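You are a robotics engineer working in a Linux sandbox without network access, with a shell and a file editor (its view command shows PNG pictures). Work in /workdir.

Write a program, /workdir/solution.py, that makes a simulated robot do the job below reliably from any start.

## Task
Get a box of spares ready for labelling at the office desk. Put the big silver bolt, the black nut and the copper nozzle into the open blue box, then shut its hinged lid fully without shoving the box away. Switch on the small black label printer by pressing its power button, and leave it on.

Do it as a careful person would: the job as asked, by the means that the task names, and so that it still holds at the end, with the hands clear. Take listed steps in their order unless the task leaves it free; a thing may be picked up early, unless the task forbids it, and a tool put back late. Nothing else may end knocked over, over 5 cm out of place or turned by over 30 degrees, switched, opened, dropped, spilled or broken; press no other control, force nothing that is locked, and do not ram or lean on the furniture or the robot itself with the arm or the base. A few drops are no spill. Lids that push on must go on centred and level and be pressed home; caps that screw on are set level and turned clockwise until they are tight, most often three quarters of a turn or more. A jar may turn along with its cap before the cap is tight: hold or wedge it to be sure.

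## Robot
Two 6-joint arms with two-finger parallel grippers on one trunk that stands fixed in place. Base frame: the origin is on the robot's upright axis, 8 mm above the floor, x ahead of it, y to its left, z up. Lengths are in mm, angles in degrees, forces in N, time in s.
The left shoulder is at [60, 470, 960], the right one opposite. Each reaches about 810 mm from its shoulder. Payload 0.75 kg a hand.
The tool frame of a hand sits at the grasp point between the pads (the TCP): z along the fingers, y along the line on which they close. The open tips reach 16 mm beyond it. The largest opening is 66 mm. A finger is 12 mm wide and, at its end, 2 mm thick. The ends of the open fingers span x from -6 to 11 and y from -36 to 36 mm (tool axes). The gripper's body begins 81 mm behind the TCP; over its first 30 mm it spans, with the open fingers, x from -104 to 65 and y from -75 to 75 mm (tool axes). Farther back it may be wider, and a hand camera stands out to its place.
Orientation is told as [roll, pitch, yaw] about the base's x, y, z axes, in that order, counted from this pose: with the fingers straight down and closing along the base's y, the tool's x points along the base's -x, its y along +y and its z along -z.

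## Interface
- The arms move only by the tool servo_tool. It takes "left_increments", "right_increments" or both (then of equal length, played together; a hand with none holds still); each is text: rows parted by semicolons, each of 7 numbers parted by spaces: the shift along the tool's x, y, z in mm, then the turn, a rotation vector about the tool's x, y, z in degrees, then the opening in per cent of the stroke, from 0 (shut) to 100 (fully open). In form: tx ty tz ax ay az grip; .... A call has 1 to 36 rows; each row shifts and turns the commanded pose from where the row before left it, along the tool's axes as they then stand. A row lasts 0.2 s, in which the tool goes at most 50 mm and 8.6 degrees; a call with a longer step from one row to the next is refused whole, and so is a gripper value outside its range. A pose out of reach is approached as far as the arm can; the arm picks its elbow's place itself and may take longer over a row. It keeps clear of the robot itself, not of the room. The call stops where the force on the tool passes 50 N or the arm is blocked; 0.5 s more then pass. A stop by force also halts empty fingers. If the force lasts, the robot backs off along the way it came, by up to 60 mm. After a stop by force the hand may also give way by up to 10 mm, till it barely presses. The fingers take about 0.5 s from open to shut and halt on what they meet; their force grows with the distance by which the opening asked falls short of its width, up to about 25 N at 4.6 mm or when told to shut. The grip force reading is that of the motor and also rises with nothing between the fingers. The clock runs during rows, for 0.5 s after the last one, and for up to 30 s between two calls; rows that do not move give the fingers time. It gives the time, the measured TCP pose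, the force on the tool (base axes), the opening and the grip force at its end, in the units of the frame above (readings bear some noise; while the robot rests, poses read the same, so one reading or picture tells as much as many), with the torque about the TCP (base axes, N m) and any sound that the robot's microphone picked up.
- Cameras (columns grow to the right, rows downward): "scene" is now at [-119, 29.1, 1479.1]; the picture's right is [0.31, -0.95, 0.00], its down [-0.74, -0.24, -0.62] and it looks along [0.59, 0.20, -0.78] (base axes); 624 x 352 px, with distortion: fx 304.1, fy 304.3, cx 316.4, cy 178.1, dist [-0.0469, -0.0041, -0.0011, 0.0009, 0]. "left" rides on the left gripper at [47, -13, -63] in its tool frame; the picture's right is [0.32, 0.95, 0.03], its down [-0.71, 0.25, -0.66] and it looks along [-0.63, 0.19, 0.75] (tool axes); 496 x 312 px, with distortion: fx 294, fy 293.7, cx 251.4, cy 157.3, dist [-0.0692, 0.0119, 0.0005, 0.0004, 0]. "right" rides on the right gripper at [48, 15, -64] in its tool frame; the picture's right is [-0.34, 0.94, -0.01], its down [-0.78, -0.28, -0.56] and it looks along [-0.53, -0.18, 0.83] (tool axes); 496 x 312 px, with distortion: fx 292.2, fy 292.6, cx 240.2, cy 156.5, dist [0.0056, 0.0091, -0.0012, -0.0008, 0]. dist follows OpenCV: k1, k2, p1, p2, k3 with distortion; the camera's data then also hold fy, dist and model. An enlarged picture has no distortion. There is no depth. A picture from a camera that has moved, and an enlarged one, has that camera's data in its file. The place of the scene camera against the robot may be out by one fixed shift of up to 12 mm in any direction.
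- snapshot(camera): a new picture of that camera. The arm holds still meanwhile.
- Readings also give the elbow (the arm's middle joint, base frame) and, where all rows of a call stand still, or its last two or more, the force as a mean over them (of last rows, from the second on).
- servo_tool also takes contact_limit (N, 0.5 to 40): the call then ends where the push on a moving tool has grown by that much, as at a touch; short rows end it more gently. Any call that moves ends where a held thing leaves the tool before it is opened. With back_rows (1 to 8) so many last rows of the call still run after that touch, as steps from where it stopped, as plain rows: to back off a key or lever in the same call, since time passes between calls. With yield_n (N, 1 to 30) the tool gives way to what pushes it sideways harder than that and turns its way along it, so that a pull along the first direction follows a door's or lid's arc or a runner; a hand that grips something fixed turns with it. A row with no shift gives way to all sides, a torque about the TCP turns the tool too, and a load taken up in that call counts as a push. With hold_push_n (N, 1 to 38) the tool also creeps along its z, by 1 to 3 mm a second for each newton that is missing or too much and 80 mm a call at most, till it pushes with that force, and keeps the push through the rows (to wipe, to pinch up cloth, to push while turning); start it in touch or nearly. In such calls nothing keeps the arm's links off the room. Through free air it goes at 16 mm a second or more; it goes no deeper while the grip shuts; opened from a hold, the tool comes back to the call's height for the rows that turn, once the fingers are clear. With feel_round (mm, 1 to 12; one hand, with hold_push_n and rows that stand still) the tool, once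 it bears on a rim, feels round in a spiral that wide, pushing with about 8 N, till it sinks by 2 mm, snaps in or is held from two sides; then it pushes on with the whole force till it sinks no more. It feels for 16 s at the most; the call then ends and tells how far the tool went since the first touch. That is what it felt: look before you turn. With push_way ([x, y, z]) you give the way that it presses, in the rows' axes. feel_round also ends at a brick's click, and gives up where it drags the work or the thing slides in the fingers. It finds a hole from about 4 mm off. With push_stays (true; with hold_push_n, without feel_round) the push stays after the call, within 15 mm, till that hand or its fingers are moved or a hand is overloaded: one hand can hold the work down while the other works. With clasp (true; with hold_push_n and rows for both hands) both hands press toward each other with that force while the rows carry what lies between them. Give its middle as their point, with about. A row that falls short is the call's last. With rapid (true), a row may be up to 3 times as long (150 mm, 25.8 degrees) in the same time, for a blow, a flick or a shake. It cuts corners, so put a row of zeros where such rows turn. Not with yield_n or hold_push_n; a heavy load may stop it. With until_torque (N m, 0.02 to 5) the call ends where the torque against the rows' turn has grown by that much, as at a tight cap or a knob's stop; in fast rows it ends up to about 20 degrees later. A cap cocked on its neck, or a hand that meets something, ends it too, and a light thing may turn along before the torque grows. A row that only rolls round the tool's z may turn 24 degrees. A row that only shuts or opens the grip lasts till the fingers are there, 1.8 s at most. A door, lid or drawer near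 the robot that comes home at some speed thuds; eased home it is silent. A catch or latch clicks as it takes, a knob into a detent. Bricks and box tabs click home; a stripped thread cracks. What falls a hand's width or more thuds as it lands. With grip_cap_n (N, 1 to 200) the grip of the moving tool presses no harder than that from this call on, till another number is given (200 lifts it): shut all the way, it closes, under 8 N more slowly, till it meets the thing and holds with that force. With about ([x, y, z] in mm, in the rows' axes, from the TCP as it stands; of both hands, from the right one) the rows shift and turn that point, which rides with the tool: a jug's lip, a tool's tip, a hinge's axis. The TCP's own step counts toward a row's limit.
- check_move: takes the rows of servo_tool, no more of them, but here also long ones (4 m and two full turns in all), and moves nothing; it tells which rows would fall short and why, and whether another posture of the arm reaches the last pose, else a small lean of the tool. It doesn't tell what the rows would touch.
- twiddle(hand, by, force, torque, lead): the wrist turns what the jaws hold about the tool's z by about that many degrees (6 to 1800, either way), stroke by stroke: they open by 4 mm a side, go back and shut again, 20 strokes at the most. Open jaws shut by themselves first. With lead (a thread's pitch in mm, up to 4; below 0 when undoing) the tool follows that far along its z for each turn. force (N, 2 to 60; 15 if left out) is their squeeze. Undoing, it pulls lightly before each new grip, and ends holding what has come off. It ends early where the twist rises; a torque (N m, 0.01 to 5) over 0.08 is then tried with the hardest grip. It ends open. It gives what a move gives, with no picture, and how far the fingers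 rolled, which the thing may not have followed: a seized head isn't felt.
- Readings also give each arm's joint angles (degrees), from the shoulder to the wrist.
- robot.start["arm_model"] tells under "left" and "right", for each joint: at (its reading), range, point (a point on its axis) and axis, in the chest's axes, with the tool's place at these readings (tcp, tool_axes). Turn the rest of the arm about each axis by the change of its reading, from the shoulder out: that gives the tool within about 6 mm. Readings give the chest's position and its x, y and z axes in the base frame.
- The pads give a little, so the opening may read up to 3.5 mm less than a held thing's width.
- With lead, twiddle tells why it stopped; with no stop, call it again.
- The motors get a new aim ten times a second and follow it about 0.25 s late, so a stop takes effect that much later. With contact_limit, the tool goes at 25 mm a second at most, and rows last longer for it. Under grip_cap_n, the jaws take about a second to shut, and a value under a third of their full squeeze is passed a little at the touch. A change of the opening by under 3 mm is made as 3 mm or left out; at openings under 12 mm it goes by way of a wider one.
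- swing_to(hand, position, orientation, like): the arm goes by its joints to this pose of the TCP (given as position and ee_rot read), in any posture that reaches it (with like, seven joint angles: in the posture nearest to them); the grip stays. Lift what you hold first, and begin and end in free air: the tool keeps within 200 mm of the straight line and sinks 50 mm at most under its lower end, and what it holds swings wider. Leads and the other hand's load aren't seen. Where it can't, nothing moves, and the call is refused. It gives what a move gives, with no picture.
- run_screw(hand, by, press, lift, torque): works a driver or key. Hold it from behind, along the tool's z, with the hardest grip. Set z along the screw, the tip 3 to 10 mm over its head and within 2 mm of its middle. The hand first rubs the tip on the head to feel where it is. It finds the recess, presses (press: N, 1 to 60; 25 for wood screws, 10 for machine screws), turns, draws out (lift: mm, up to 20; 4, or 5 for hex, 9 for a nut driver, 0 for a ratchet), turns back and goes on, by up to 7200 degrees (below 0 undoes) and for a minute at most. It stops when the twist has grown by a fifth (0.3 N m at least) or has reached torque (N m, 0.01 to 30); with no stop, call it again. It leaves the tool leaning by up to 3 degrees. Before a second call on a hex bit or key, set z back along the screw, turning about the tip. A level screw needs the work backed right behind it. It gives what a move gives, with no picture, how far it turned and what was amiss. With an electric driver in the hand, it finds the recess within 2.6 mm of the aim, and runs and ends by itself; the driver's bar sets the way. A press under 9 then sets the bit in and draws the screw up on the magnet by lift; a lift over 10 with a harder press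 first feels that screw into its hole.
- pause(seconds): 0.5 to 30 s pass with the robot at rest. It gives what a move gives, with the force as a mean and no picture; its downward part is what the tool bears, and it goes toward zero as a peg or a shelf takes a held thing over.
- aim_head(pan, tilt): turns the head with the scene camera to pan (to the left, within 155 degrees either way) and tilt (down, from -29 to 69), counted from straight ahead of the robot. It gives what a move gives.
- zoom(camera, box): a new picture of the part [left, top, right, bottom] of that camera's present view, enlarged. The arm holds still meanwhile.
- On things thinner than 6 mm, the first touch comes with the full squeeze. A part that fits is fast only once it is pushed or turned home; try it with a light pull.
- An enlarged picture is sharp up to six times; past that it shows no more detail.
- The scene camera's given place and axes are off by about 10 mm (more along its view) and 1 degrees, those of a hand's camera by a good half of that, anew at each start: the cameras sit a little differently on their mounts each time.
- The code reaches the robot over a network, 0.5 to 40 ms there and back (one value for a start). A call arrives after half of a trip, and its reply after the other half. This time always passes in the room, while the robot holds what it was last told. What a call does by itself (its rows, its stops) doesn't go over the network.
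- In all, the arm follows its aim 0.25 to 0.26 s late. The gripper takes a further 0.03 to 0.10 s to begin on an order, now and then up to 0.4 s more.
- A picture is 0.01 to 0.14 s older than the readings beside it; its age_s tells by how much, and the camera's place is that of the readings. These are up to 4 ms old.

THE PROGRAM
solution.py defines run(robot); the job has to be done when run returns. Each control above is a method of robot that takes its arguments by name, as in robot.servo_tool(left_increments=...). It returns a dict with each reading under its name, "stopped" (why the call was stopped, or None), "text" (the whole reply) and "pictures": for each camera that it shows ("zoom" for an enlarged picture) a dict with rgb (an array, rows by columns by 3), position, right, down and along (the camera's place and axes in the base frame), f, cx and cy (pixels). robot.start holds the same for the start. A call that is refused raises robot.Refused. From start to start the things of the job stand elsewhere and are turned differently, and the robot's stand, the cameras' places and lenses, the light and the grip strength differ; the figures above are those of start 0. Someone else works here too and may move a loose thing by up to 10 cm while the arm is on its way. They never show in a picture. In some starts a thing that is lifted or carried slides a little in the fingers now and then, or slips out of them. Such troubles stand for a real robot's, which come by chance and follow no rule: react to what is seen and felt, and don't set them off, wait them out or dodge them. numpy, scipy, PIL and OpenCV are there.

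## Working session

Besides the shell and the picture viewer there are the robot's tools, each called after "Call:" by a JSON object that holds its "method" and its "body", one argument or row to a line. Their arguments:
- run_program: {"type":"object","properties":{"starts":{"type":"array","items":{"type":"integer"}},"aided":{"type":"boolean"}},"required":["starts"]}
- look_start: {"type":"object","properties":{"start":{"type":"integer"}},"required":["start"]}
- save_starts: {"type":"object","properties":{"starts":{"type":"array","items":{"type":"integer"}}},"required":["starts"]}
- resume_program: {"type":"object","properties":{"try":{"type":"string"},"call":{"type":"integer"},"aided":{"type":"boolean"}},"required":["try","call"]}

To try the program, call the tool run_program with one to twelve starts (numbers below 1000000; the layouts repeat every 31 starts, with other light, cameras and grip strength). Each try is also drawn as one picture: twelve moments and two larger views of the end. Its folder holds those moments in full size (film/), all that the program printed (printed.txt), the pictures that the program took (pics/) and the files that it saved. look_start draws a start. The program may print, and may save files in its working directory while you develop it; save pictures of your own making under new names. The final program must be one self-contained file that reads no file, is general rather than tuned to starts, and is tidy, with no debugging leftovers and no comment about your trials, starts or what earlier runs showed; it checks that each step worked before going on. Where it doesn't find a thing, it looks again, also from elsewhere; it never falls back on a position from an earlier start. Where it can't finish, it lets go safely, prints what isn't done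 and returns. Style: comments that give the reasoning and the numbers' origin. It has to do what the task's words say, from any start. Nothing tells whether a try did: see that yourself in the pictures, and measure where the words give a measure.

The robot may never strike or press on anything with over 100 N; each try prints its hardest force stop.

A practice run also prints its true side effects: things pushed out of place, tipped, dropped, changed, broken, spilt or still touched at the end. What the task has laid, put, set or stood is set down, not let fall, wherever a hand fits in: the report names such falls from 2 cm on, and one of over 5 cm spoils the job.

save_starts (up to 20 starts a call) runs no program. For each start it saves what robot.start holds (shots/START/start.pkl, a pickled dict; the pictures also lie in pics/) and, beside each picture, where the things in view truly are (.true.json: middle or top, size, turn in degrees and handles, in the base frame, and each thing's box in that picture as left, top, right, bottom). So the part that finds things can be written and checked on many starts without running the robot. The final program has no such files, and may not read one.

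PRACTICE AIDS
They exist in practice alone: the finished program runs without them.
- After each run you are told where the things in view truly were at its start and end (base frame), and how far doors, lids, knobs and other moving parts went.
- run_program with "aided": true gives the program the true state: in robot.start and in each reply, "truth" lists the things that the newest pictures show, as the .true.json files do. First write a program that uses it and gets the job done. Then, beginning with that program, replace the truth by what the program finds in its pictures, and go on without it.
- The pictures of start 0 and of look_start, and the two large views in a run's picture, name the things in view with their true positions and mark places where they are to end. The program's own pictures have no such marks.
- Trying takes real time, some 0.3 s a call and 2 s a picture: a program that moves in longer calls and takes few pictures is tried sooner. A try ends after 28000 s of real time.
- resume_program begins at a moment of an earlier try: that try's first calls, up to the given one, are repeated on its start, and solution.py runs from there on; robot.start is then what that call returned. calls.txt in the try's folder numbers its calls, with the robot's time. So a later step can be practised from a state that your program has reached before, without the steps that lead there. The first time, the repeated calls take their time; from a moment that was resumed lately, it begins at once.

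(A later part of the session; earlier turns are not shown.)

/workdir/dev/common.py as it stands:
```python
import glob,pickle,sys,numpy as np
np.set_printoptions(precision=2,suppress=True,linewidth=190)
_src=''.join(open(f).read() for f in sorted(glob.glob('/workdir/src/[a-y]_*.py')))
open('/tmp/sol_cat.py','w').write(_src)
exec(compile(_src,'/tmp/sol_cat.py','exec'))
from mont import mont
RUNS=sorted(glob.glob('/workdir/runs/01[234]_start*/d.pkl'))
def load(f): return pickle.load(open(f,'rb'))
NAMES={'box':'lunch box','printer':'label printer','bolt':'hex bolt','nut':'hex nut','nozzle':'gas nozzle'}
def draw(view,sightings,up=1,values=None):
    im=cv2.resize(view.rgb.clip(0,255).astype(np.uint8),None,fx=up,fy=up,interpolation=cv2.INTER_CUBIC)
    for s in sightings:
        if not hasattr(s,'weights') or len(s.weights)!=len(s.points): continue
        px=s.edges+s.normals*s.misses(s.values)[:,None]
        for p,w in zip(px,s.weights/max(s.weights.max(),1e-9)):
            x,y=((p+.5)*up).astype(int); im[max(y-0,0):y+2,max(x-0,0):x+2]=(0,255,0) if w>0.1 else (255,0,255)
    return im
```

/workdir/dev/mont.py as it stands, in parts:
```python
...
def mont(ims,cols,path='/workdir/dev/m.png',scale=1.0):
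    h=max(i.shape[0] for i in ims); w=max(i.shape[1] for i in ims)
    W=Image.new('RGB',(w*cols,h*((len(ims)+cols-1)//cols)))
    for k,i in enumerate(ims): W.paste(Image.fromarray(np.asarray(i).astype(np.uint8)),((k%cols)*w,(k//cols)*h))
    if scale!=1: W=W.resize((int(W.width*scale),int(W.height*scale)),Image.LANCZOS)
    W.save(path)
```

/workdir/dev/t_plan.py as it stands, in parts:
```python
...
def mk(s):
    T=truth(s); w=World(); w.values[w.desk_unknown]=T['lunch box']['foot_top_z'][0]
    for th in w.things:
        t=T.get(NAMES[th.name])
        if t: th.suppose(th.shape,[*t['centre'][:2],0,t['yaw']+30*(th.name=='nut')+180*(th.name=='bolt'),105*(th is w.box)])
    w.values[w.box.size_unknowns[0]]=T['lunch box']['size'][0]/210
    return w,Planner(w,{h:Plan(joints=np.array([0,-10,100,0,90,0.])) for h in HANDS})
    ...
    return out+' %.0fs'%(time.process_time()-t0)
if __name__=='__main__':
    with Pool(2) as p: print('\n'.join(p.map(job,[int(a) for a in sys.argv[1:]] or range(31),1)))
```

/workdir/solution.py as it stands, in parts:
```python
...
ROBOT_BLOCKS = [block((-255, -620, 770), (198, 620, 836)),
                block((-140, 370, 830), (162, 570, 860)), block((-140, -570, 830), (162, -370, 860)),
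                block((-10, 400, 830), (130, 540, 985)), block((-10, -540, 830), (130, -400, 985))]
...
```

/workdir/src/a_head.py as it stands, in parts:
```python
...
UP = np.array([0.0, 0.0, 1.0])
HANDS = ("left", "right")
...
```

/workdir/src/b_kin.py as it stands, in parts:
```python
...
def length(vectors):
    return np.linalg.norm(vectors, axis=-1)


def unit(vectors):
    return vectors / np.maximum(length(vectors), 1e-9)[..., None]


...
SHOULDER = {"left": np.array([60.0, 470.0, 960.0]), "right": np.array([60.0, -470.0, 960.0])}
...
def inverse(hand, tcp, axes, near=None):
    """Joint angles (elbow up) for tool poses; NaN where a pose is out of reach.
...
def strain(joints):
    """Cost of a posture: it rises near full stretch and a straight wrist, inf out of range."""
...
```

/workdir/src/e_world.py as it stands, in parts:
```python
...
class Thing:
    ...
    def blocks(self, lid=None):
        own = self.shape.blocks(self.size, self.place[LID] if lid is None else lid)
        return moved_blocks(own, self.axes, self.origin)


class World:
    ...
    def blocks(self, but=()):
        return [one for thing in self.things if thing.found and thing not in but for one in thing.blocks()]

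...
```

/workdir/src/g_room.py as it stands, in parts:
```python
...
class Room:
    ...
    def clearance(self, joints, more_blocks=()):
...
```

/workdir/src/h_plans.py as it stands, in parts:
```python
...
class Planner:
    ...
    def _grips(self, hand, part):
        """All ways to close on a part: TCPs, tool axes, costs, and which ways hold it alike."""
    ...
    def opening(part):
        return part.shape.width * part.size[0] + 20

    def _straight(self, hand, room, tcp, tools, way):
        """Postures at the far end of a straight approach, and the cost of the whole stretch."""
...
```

```bash
cd /workdir/dev; time python t_plan.py
```

```text
 0 bol l c6(4) t0/15 d2 0s| nut l c19(14) t0/24 d6 1s| noz l c41(35) t48/22 d12 2s| lid l c10 q0.94 0,-30,-24,-24,0.6| prs l c4 10| btn r c4 15 1s
 1 bol l c7(4) t12/8 d2 0s| nut l c13(7) t0/24 d6 0s| nozzle NONE 0s| lid l c8 q0.94 180,-15,24,0,0.6| prs l c1 0| btn r c4 10 1s
 2 bol l c6(4) t0/0 d0 0s| nut l c13(7) t0/24 d6 0s| noz l c50(44) t48/22 d12 3s| lid l c14 q0.94 180,75,24,-72,0.6| prs l c1 0| btn l c6 19 0s
 3 bol l c15(4) t27/28 d3 0s| nut l c23(18) t0/28 d6 2s| nozzle NONE 1s| lid l c18 q0.91 165,-75,12,72,0.6| prs l c3 15| btn r c4 9 1s
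 4 bol r c5(3) t0/0 d0 0s| nut r c9(3) t0/16 d4 0s| noz r c43(41) t32/32 d12 2s| lid r c8 q0.94 180,0,24,0,0.6| prs r c1 0| btn r c8 29 1s
 5 bol l c12(5) t24/28 d2 0s| nut NONE 0s| noz l c61(34) t32/35 d12 1s| lid l c8 q0.94 180,0,24,0,0.6| prs l c1 0| btn r c4 10 1s
 6 bol l c5(3) t0/0 d0 0s| nut l c9(4) t0/16 d4 0s| noz l c37(35) t32/32 d12 4s| lid l c8 q0.94 0,-15,-24,0,0.6| prs l c1 0| btn r c5 10 1s
 7 bol l c6(4) t0/0 d0 0s| nut l c10(4) t0/8 d2 0s| noz l c60(57) t40/28 d12 3s| lid l c12 q0.94 180,45,24,0,0.6| prs l c2 0| btn r c4 11 0s
 8 bol l c6(5) t0/15 d2 0s| nut l c15(10) t0/0 d0 1s| noz l c56(53) t32/43 d11 2s| lid l c23 q0.91 165,-75,12,72,0.6| prs l c2 10| btn l c4 10 1s
 9 bol l c68(6) t42/35 d3 0s| nut l c22(10) t36/15 d8 1s| noz l c60(52) t48/22 d12 4s| lid l c8 q0.94 180,0,24,0,0.6| prs l c1 0| btn r c4 9 1s
10 bol r c5(3) t0/0 d0 0s| nut NONE 0s| noz r c36(34) t32/42 d9 2s| lid r c30 q0.91 195,75,12,-72,0.6| prs r c1 0| btn r c15 43 1s
11 bol l c12(9) t12/16 d2 0s| nut l c24(19) t0/38 d10 1s| noz l c43(38) t48/31 d13 1s| lid l c16 q0.94 0,-75,-24,-72,0.6| prs l c6 20| btn r c4 14 1s
12 bol r c15(12) t12/17 d3 1s| nut r c25(15) t24/17 d7 1s| noz r c37(36) t40/32 d9 2s| lid r c29 q0.64 165,45,12,0,0.0| prs r c6 25| btn r c4 15 1s
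13 bol l c22(20) t12/16 d2 2s| nut l c43(38) t0/17 d4 4s| noz l c61(52) t40/24 d12 1s| lid l c38 q0.70 135,75,12,-72,0.6| prs l c10 36| btn r c4 11 1s
14 bol l c11(10) t0/8 d6 1s| nut l c19(14) t0/17 d4 1s| noz l c59(56) t40/32 d9 2s| lid l c14 q0.91 165,75,24,-48,0.6| prs l c5 20| btn r c4 12 1s
15 bol l c6(4) t0/0 d0 0s| nut l c19(4) t24/24 d0 0s| noz l c62(58) t32/38 d13 1s| lid l c12 q0.91 15,60,-24,0,0.6| prs l c2 0| btn l c4 9 0s
16 bol l c11(4) t12/0 d2 0s| nut l c11(5) t0/8 d2 0s| nozzle NONE 3s| lid l c9 q0.94 180,-15,12,0,0.6| prs l c1 0| btn r c5 9 1s
17 bol r c7(5) t0/15 d2 0s| nut r c20(11) t24/0 d6 0s| noz r c40(38) t32/32 d12 2s| lid r c15 q0.91 15,75,-24,72,0.6| prs r c7 30| btn r c15 43 1s
18 bol l c5(4) t0/0 d0 0s| nut l c47(5) t12/22 d4 0s| nozzle NONE 0s| lid l c11 q0.91 165,45,24,0,0.6| prs l c1 0 1s
19 bol l c6(4) t0/0 d0 0s| nut l c11(6) t0/17 d4 0s| noz l c40(38) t32/35 d12 2s| lid l c17 q0.91 165,-75,24,72,0.6| prs l c1 0| btn l c5 14 1s
20 bol l c11(8) t12/22 d4 0s| nut l c25(20) t0/22 d5 2s| noz l c60(58) t40/32 d9 2s| lid l c12 q0.94 0,-30,-12,-48,0.6| prs l c5 15| btn r c12 38 1s
21 bol l c5(4) t0/15 d2 0s| nut l c11(5) t0/16 d4 0s| noz l c48(45) t40/28 d12 3s| lid l c15 q0.91 345,75,-24,72,0.6| prs l c1 0| btn r c4 9 1s
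22 bol l c18(4) t24/15 d1 0s| nut l c12(7) t0/17 d4 0s| noz l c38(36) t40/34 d13 2s| lid l c9 q0.94 0,-15,-24,0,0.6| prs l c2 10| btn l c4 11 1s
23 bolt NONE 0s| nut r c9(4) t0/8 d2 0s| noz r c22(20) t40/24 d12 2s| lid r c16 q0.91 345,75,-12,72,0.6| prs r c1 0| btn r c4 9 1s
24 bolt NONE 1s| nut l c18(13) t0/28 d6 1s| nozzle NONE 0s| lid l c16 q0.94 0,-75,-12,-72,0.6| prs l c7 25| btn r c4 9 1s
25 bol l c5(3) t0/0 d0 0s| nut l c11(6) t0/16 d4 0s| noz l c53(49) t32/32 d12 3s| lid l c15 q0.94 180,60,24,-48,0.6| prs l c1 0| btn l c4 10 1s
26 bol l c14(4) t12/0 d2 0s| nut l c13(4) t24/24 d0 0s| noz l c41(36) t48/22 d12 4s| lid l c9 q0.94 180,0,12,0,0.6| prs l c1 0| btn l c4 14 1s
27 bol l c8(6) t0/15 d2 0s| nut l c19(14) t0/35 d7 1s| noz l c19(16) t40/35 d9 1s| lid l c70 q0.45 240,60,36,-72,0.6| prs l c3 15| btn r c4 11 1s
28 bol l c12(4) t17/22 d2 0s| nut l c10(5) t0/8 d2 0s| noz l c44(41) t40/34 d13 3s| lid l c12 q0.94 180,45,12,0,0.6| prs l c2 10| btn r c4 9 1s
29 bol l c6(4) t0/15 d2 0s| nut l c9(4) t0/8 d2 0s| noz l c57(41) t48/28 d9 1s| lid r c28 q0.91 195,-75,12,72,0.6| prs l c2 10| btn r c4 9 1s
30 bol l c5(3) t0/15 d2 0s| nut l c9(4) t0/8 d2 0s| noz l c18(15) t32/42 d9 1s| lid r c55 q0.71 180,-75,-12,72,0.0| prs l c1 0 1s
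real	0m51.440s
user	1m38.991s
sys	0m2.149s
```

View /workdir/start0/pics/000_scene.png

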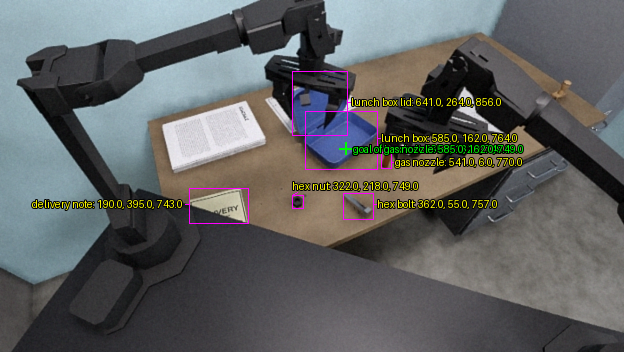

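```bash
cd /workdir; python - <<'E'
import json,os,glob
rows=[]
for k in sorted(map(int,os.listdir('shots'))):
    T={}
    for c in ['scene','left','right']:
        for t in json.load(open(f'shots/{k}/pics/000_{c}.true.json'))['things']: T.setdefault(t['name'],t)
    g=lambda n:T.get(n,{}).get('size')
    print(k,k%31,g('lunch box'),g('lunch box lid'),g('gas nozzle'),g('hex bolt'),g('hex nut'))
print(json.dumps({n:T[n] for n in T if 'lunch' in n or 'nozzle' in n}))
E
```

```text
0 0 [219.0, 144.0, 45.0] None [22.0, 22.0, 56.0] [91.0, 32.0, 31.0] [32.0, 28.0, 15.0]
1 1 [205.0, 134.0, 42.0] None [23.0, 23.0, 56.0] [99.0, 35.0, 33.0] [35.0, 31.0, 17.0]
2 2 [205.0, 135.0, 42.0] None [21.0, 21.0, 61.0] [91.0, 32.0, 31.0] [32.0, 28.0, 15.0]
3 3 [199.0, 131.0, 41.0] None [21.0, 21.0, 59.0] [98.0, 34.0, 33.0] [32.0, 28.0, 15.0]
4 4 [225.0, 148.0, 46.0] None [21.0, 21.0, 60.0] [96.0, 34.0, 32.0] [31.0, 27.0, 15.0]
5 5 [200.0, 132.0, 41.0] None [23.0, 23.0, 64.0] [86.0, 30.0, 29.0] [33.0, 29.0, 16.0]
6 6 [224.0, 147.0, 46.0] None [24.0, 24.0, 62.0] [98.0, 34.0, 33.0] [31.0, 27.0, 15.0]
7 7 [194.0, 127.0, 40.0] None [21.0, 21.0, 58.0] [86.0, 30.0, 29.0] [36.0, 31.0, 17.0]
8 8 [200.0, 132.0, 41.0] None [22.0, 22.0, 63.0] [97.0, 34.0, 33.0] [33.0, 28.0, 15.0]
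9 9 [199.0, 131.0, 41.0] None [22.0, 22.0, 58.0] [93.0, 32.0, 31.0] [32.0, 28.0, 15.0]
10 10 [219.0, 144.0, 45.0] None [21.0, 21.0, 64.0] [91.0, 32.0, 31.0] [35.0, 30.0, 16.0]
11 11 [220.0, 145.0, 45.0] None [20.0, 20.0, 63.0] [95.0, 33.0, 32.0] [33.0, 29.0, 16.0]
12 12 [212.0, 139.0, 43.0] None [21.0, 21.0, 58.0] [87.0, 30.0, 29.0] [32.0, 28.0, 15.0]
13 13 [220.0, 145.0, 45.0] None [23.0, 23.0, 61.0] [99.0, 35.0, 33.0] [35.0, 30.0, 16.0]
14 14 [198.0, 130.0, 41.0] None [22.0, 22.0, 56.0] [90.0, 32.0, 30.0] [34.0, 29.0, 16.0]
15 15 [204.0, 134.0, 42.0] None [21.0, 21.0, 59.0] [96.0, 34.0, 32.0] [35.0, 30.0, 16.0]
16 16 [197.0, 130.0, 40.0] None [24.0, 24.0, 62.0] [89.0, 31.0, 30.0] [36.0, 31.0, 17.0]
17 17 [220.0, 145.0, 45.0] None [22.0, 22.0, 62.0] [92.0, 32.0, 31.0] [34.0, 29.0, 16.0]
18 18 [218.0, 143.0, 45.0] None [23.0, 23.0, 64.0] [85.0, 30.0, 28.0] [33.0, 28.0, 15.0]
19 19 [213.0, 140.0, 44.0] None [21.0, 21.0, 57.0] [92.0, 32.0, 31.0] [35.0, 30.0, 16.0]
20 20 [198.0, 130.0, 41.0] None [21.0, 21.0, 61.0] [90.0, 31.0, 30.0] [33.0, 29.0, 16.0]
21 21 [201.0, 132.0, 41.0] None [23.0, 23.0, 57.0] [85.0, 30.0, 29.0] [32.0, 27.0, 15.0]
22 22 [209.0, 138.0, 43.0] None [23.0, 23.0, 63.0] [97.0, 34.0, 33.0] [36.0, 31.0, 17.0]
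23 23 [202.0, 133.0, 41.0] None [21.0, 21.0, 64.0] [98.0, 34.0, 33.0] [35.0, 30.0, 16.0]
24 24 [217.0, 143.0, 44.0] None [21.0, 21.0, 64.0] [98.0, 34.0, 33.0] [36.0, 32.0, 17.0]
25 25 [205.0, 135.0, 42.0] None [21.0, 21.0, 64.0] [85.0, 30.0, 28.0] [36.0, 31.0, 17.0]
26 26 [212.0, 140.0, 44.0] None [20.0, 20.0, 60.0] [90.0, 32.0, 30.0] [33.0, 29.0, 16.0]
27 27 [225.0, 148.0, 46.0] None [23.0, 23.0, 57.0] [88.0, 31.0, 29.0] [32.0, 28.0, 15.0]
28 28 [195.0, 128.0, 40.0] None [23.0, 23.0, 63.0] [90.0, 31.0, 30.0] [33.0, 28.0, 15.0]
29 29 [213.0, 140.0, 44.0] None [22.0, 22.0, 58.0] [98.0, 34.0, 33.0] [35.0, 31.0, 17.0]
30 30 [221.0, 146.0, 45.0] None [23.0, 23.0, 63.0] [89.0, 31.0, 30.0] [32.0, 28.0, 15.0]
31 0 [219.0, 144.0, 45.0] None [22.0, 22.0, 56.0] [91.0, 32.0, 31.0] [32.0, 28.0, 15.0]
32 1 [205.0, 134.0, 42.0] None [23.0, 23.0, 56.0] [99.0, 35.0, 33.0] [35.0, 31.0, 17.0]
35 4 [225.0, 148.0, 46.0] None [21.0, 21.0, 60.0] [96.0, 34.0, 32.0] [31.0, 27.0, 15.0]
62 0 [219.0, 144.0, 45.0] None [22.0, 22.0, 56.0] [91.0, 32.0, 31.0] [32.0, 28.0, 15.0]
63 1 [205.0, 134.0, 42.0] None [23.0, 23.0, 56.0] [99.0, 35.0, 33.0] [35.0, 31.0, 17.0]
66 4 [225.0, 148.0, 46.0] None [21.0, 21.0, 60.0] [96.0, 34.0, 32.0] [31.0, 27.0, 15.0]
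93 0 [219.0, 144.0, 45.0] None [22.0, 22.0, 56.0] [91.0, 32.0, 31.0] [32.0, 28.0, 15.0]
1000 8 [200.0, 132.0, 41.0] None [22.0, 22.0, 63.0] [97.0, 34.0, 33.0] [33.0, 28.0, 15.0]
5000 9 [199.0, 131.0, 41.0] None [22.0, 22.0, 58.0] [93.0, 32.0, 31.0] [32.0, 28.0, 15.0]
{"lunch box": {"name": "lunch box", "centre": [395.0, 248.0, 764.0], "size": [199.0, 131.0, 41.0], "yaw": 155.0, "tilt": 0, "foot_top_z": [743.0, 784.0], "box": [189, 176, 257, 246]}, "gas nozzle": {"name": "gas nozzle", "centre": [477.0, 57.0, 773.0], "size": [22.0, 22.0, 58.0], "yaw": 178.0, "tilt": 0, "foot_top_z": [743.0, 802.0], "box": [297, 182, 304, 199]}, "lunch box lid": {"name": "lunch box lid", "centre": [349.0, 152.0, 848.0], "handles": [[348.0, 151.0, 915.0]], "moves": "turns", "axis": [0.9, -0.43, 0.0], "pivot": [366.0, 187.0, 786.0], "now": 105.0, "shut_open": [0.0, 105.0], "box": [224, 167, 282, 245]}}
```

```bash
cd /workdir/dev; cat > t_why.py <<'E'
from t_plan import *
def top(w,title):
    im=np.full((420,480,3),255,np.uint8); f=lambda p:(int(240-p[1]*.28),int(330-p[0]*.28))
    for m,a,h in w.blocks()+ROBOT_BLOCKS:
        c=np.array([m+a@(h*[i,j,k]) for i in(-1,1) for j in(-1,1) for k in(-1,1)])
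        cv2.polylines(im,[cv2.convexHull(np.array([f(p) for p in c]))],True,(0,0,0),1)
    for t in w.things:
        if t.found: cv2.putText(im,t.name,f(t.origin+[10,-15,0]),0,.4,(200,0,0))
    for h in HANDS:
        for r in(580,780): cv2.circle(im,f(SHOULDER[h]),int(r*.28),(150,200,150))
    cv2.putText(im,title,(5,15),0,.5,(0,0,200)); return im
if __name__=='__main__':
  ims=[]
  for s,n in ((1,2),(3,2),(16,2),(18,2),(24,2),(5,1),(10,1),(23,0),(24,0)):
    w,P=mk(s); part=w.parts[n]; print(s,part.name,part.origin,'in box axes',(part.origin-w.box.origin)@w.box.axes,'printer',(part.origin-w.printer.origin)@w.printer.axes if w.printer.found else None)
    for h in HANDS:
        tcps,tools,costs,kinds=P._grips(h,part); q=inverse(h,tcps,tools); ok=np.isfinite(strain(q))
        room=P.room(h,P.opening(part),but=[part]); c=room.clearance(q[ok]) if ok.any() else np.array([-99])
        ways=unit(0.5*UP-tools[...,2]); sc=P._straight(h,room,tcps,tools,ways)[1]
        print('  ',h,'dist %.0f box %.0f reach %d/%d best clr %.1f n>3 %d stretch ok %d'%(length((part.origin-SHOULDER[h])[:2]),length((w.box.origin-SHOULDER[h])[:2]),ok.sum(),len(ok),c.max(),(c>3).sum(),np.isfinite(sc+strain(q)).sum()))
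    ims.append(top(w,str(s)))
  mont(ims[:8],4,1)
E
python t_why.py
```

```text
1 nozzle [470.  83. 742.] in box axes [-76.76 111.64   0.  ] printer [-251.13  -52.7     0.  ]
   left dist 564 box 499 reach 206/504 best clr 0.2 n>3 0 stretch ok 0
   right dist 688 box 810 reach 79/504 best clr 0.4 n>3 0 stretch ok 0
3 nozzle [513. -53. 755.] in box axes [132.07 182.47   0.  ] printer [-259.12  -65.09    0.  ]
   left dist 692 box 622 reach 82/504 best clr 15.4 n>3 8 stretch ok 8
   right dist 616 box 825 reach 169/504 best clr 22.9 n>3 61 stretch ok 61
16 nozzle [436. -11. 750.] in box axes [-28.75 192.98   0.  ] printer [   7.84 -243.7     0.  ]
   left dist 611 box 529 reach 171/504 best clr 24.7 n>3 26 stretch ok 22
   right dist 593 box 779 reach 186/504 best clr 24.7 n>3 89 stretch ok 85
18 nozzle [536. 176. 757.] in box axes [-77.38 -97.33   0.  ] printer None
   left dist 559 box 452 reach 221/504 best clr -6.3 n>3 0 stretch ok 0
   right dist 802 box 857 reach 0/504 best clr -99.0 n>3 0 stretch ok 0
24 nozzle [ 580. -201.  748.] in box axes [ 221.32 -125.11    0.  ] printer [ -10.08 -215.82    0.  ]
   left dist 849 box 675 reach 0/504 best clr -99.0 n>3 0 stretch ok 0
   right dist 585 box 745 reach 189/504 best clr 48.6 n>3 91 stretch ok 91
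5 nut [424.  61. 756.] in box axes [-122.34  121.25    0.  ] printer [-241.68 -264.46    0.  ]
   left dist 548 box 469 reach 40/66 best clr -2.2 n>3 0 stretch ok 0
   right dist 644 box 806 reach 16/66 best clr 9.3 n>3 2 stretch ok 2
10 nut [544. -27. 742.] in box axes [-183.43  157.11    0.  ] printer [  11.12 -466.15    0.  ]
   left dist 694 box 897 reach 4/66 best clr 0.2 n>3 0 stretch ok 0
   right dist 656 box 550 reach 5/66 best clr -0.8 n>3 0 stretch ok 0
23 bolt [ 203. -606.  759.] in box axes [  77.35 -255.65    0.  ] printer [  36.14 -401.34    0.  ]
   left dist 1085 box 1279 reach 0/110 best clr -99.0 n>3 0 stretch ok 0
   right dist 197 box 463 reach 85/110 best clr -0.2 n>3 0 stretch ok 0
24 bolt [ 509. -119.  748.] in box axes [ 116.03 -151.15    0.  ] printer [ -96.83 -280.93    0.  ]
   left dist 741 box 675 reach 0/110 best clr -99.0 n>3 0 stretch ok 0
   right dist 570 box 745 reach 49/110 best clr 52.3 n>3 27 stretch ok 26Traceback (most recent call last):
    format = EXTENSION[ext]
             ~~~~~~~~~^^^^^
KeyError: ''

The above exception was the direct cause of the following exception:

Traceback (most recent call last):
  File "/workdir/dev/t_why.py", line 22, in <module>
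    mont(ims[:8],4,1)
    ~~~~^^^^^^^^^^^^^
  File "/workdir/dev/mont.py", line 8, in mont
    W.save(path)
    ~~~~~~^^^^^^
ValueError: unknown file extension: 
```

View /workdir/dev/m.png

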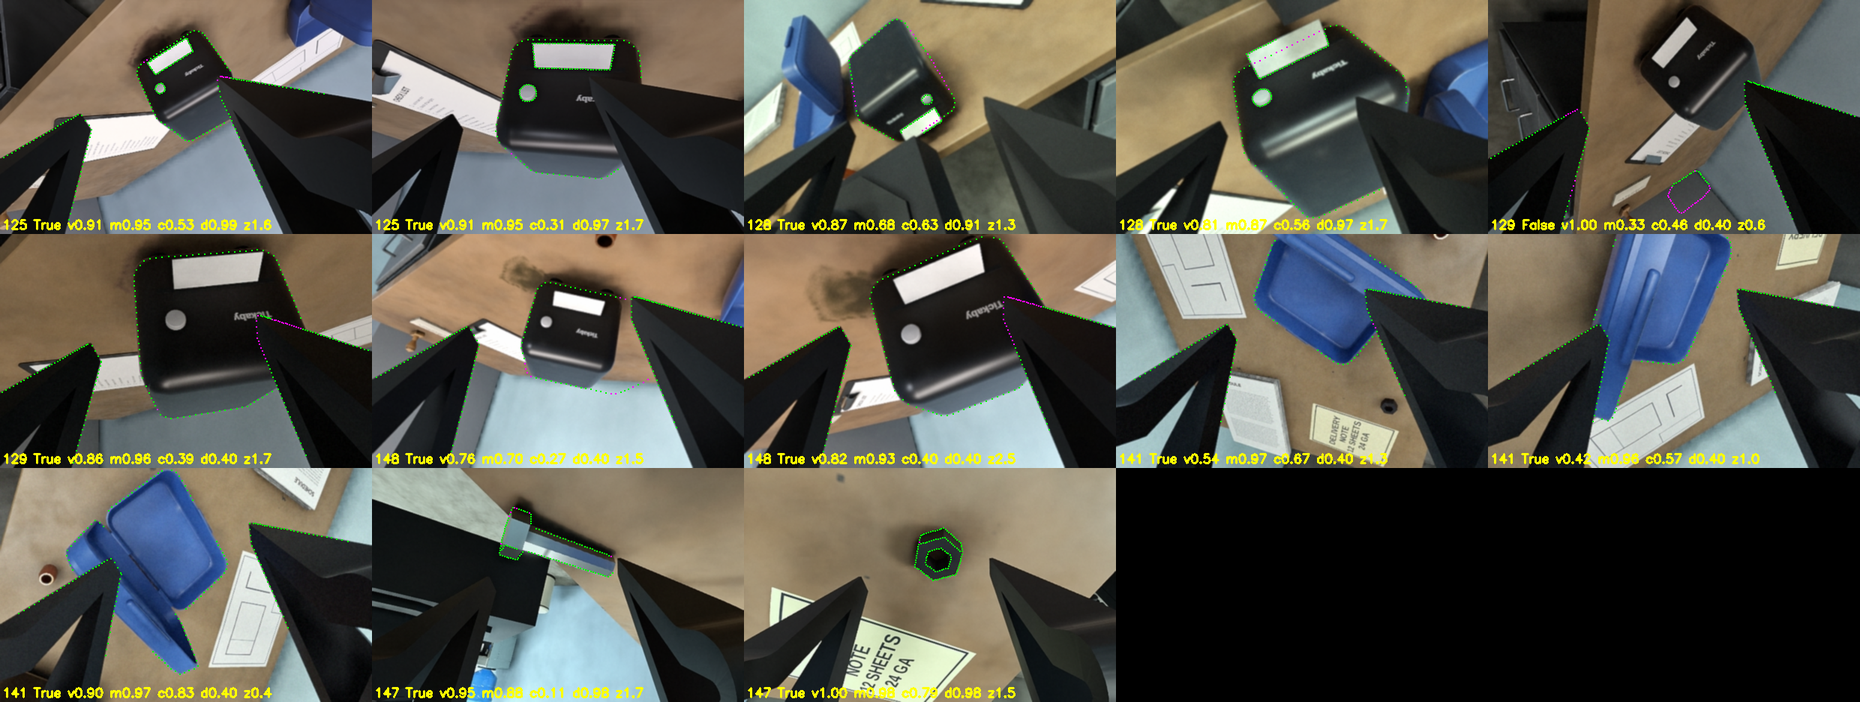

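```bash
cd /workdir/dev; cat mont.py; sed -i 's/mont(ims\[:8\],4,1)/mont(ims[:8],4,scale=1)/' t_why.py; python t_why.py >/dev/null
```

```text
import numpy as np
from PIL import Image
def mont(ims,cols,path='/workdir/dev/m.png',scale=1.0):
    h=max(i.shape[0] for i in ims); w=max(i.shape[1] for i in ims)
    W=Image.new('RGB',(w*cols,h*((len(ims)+cols-1)//cols)))
    for k,i in enumerate(ims): W.paste(Image.fromarray(np.asarray(i).astype(np.uint8)),((k%cols)*w,(k//cols)*h))
    if scale!=1: W=W.resize((int(W.width*scale),int(W.height*scale)),Image.LANCZOS)
    W.save(path)
```

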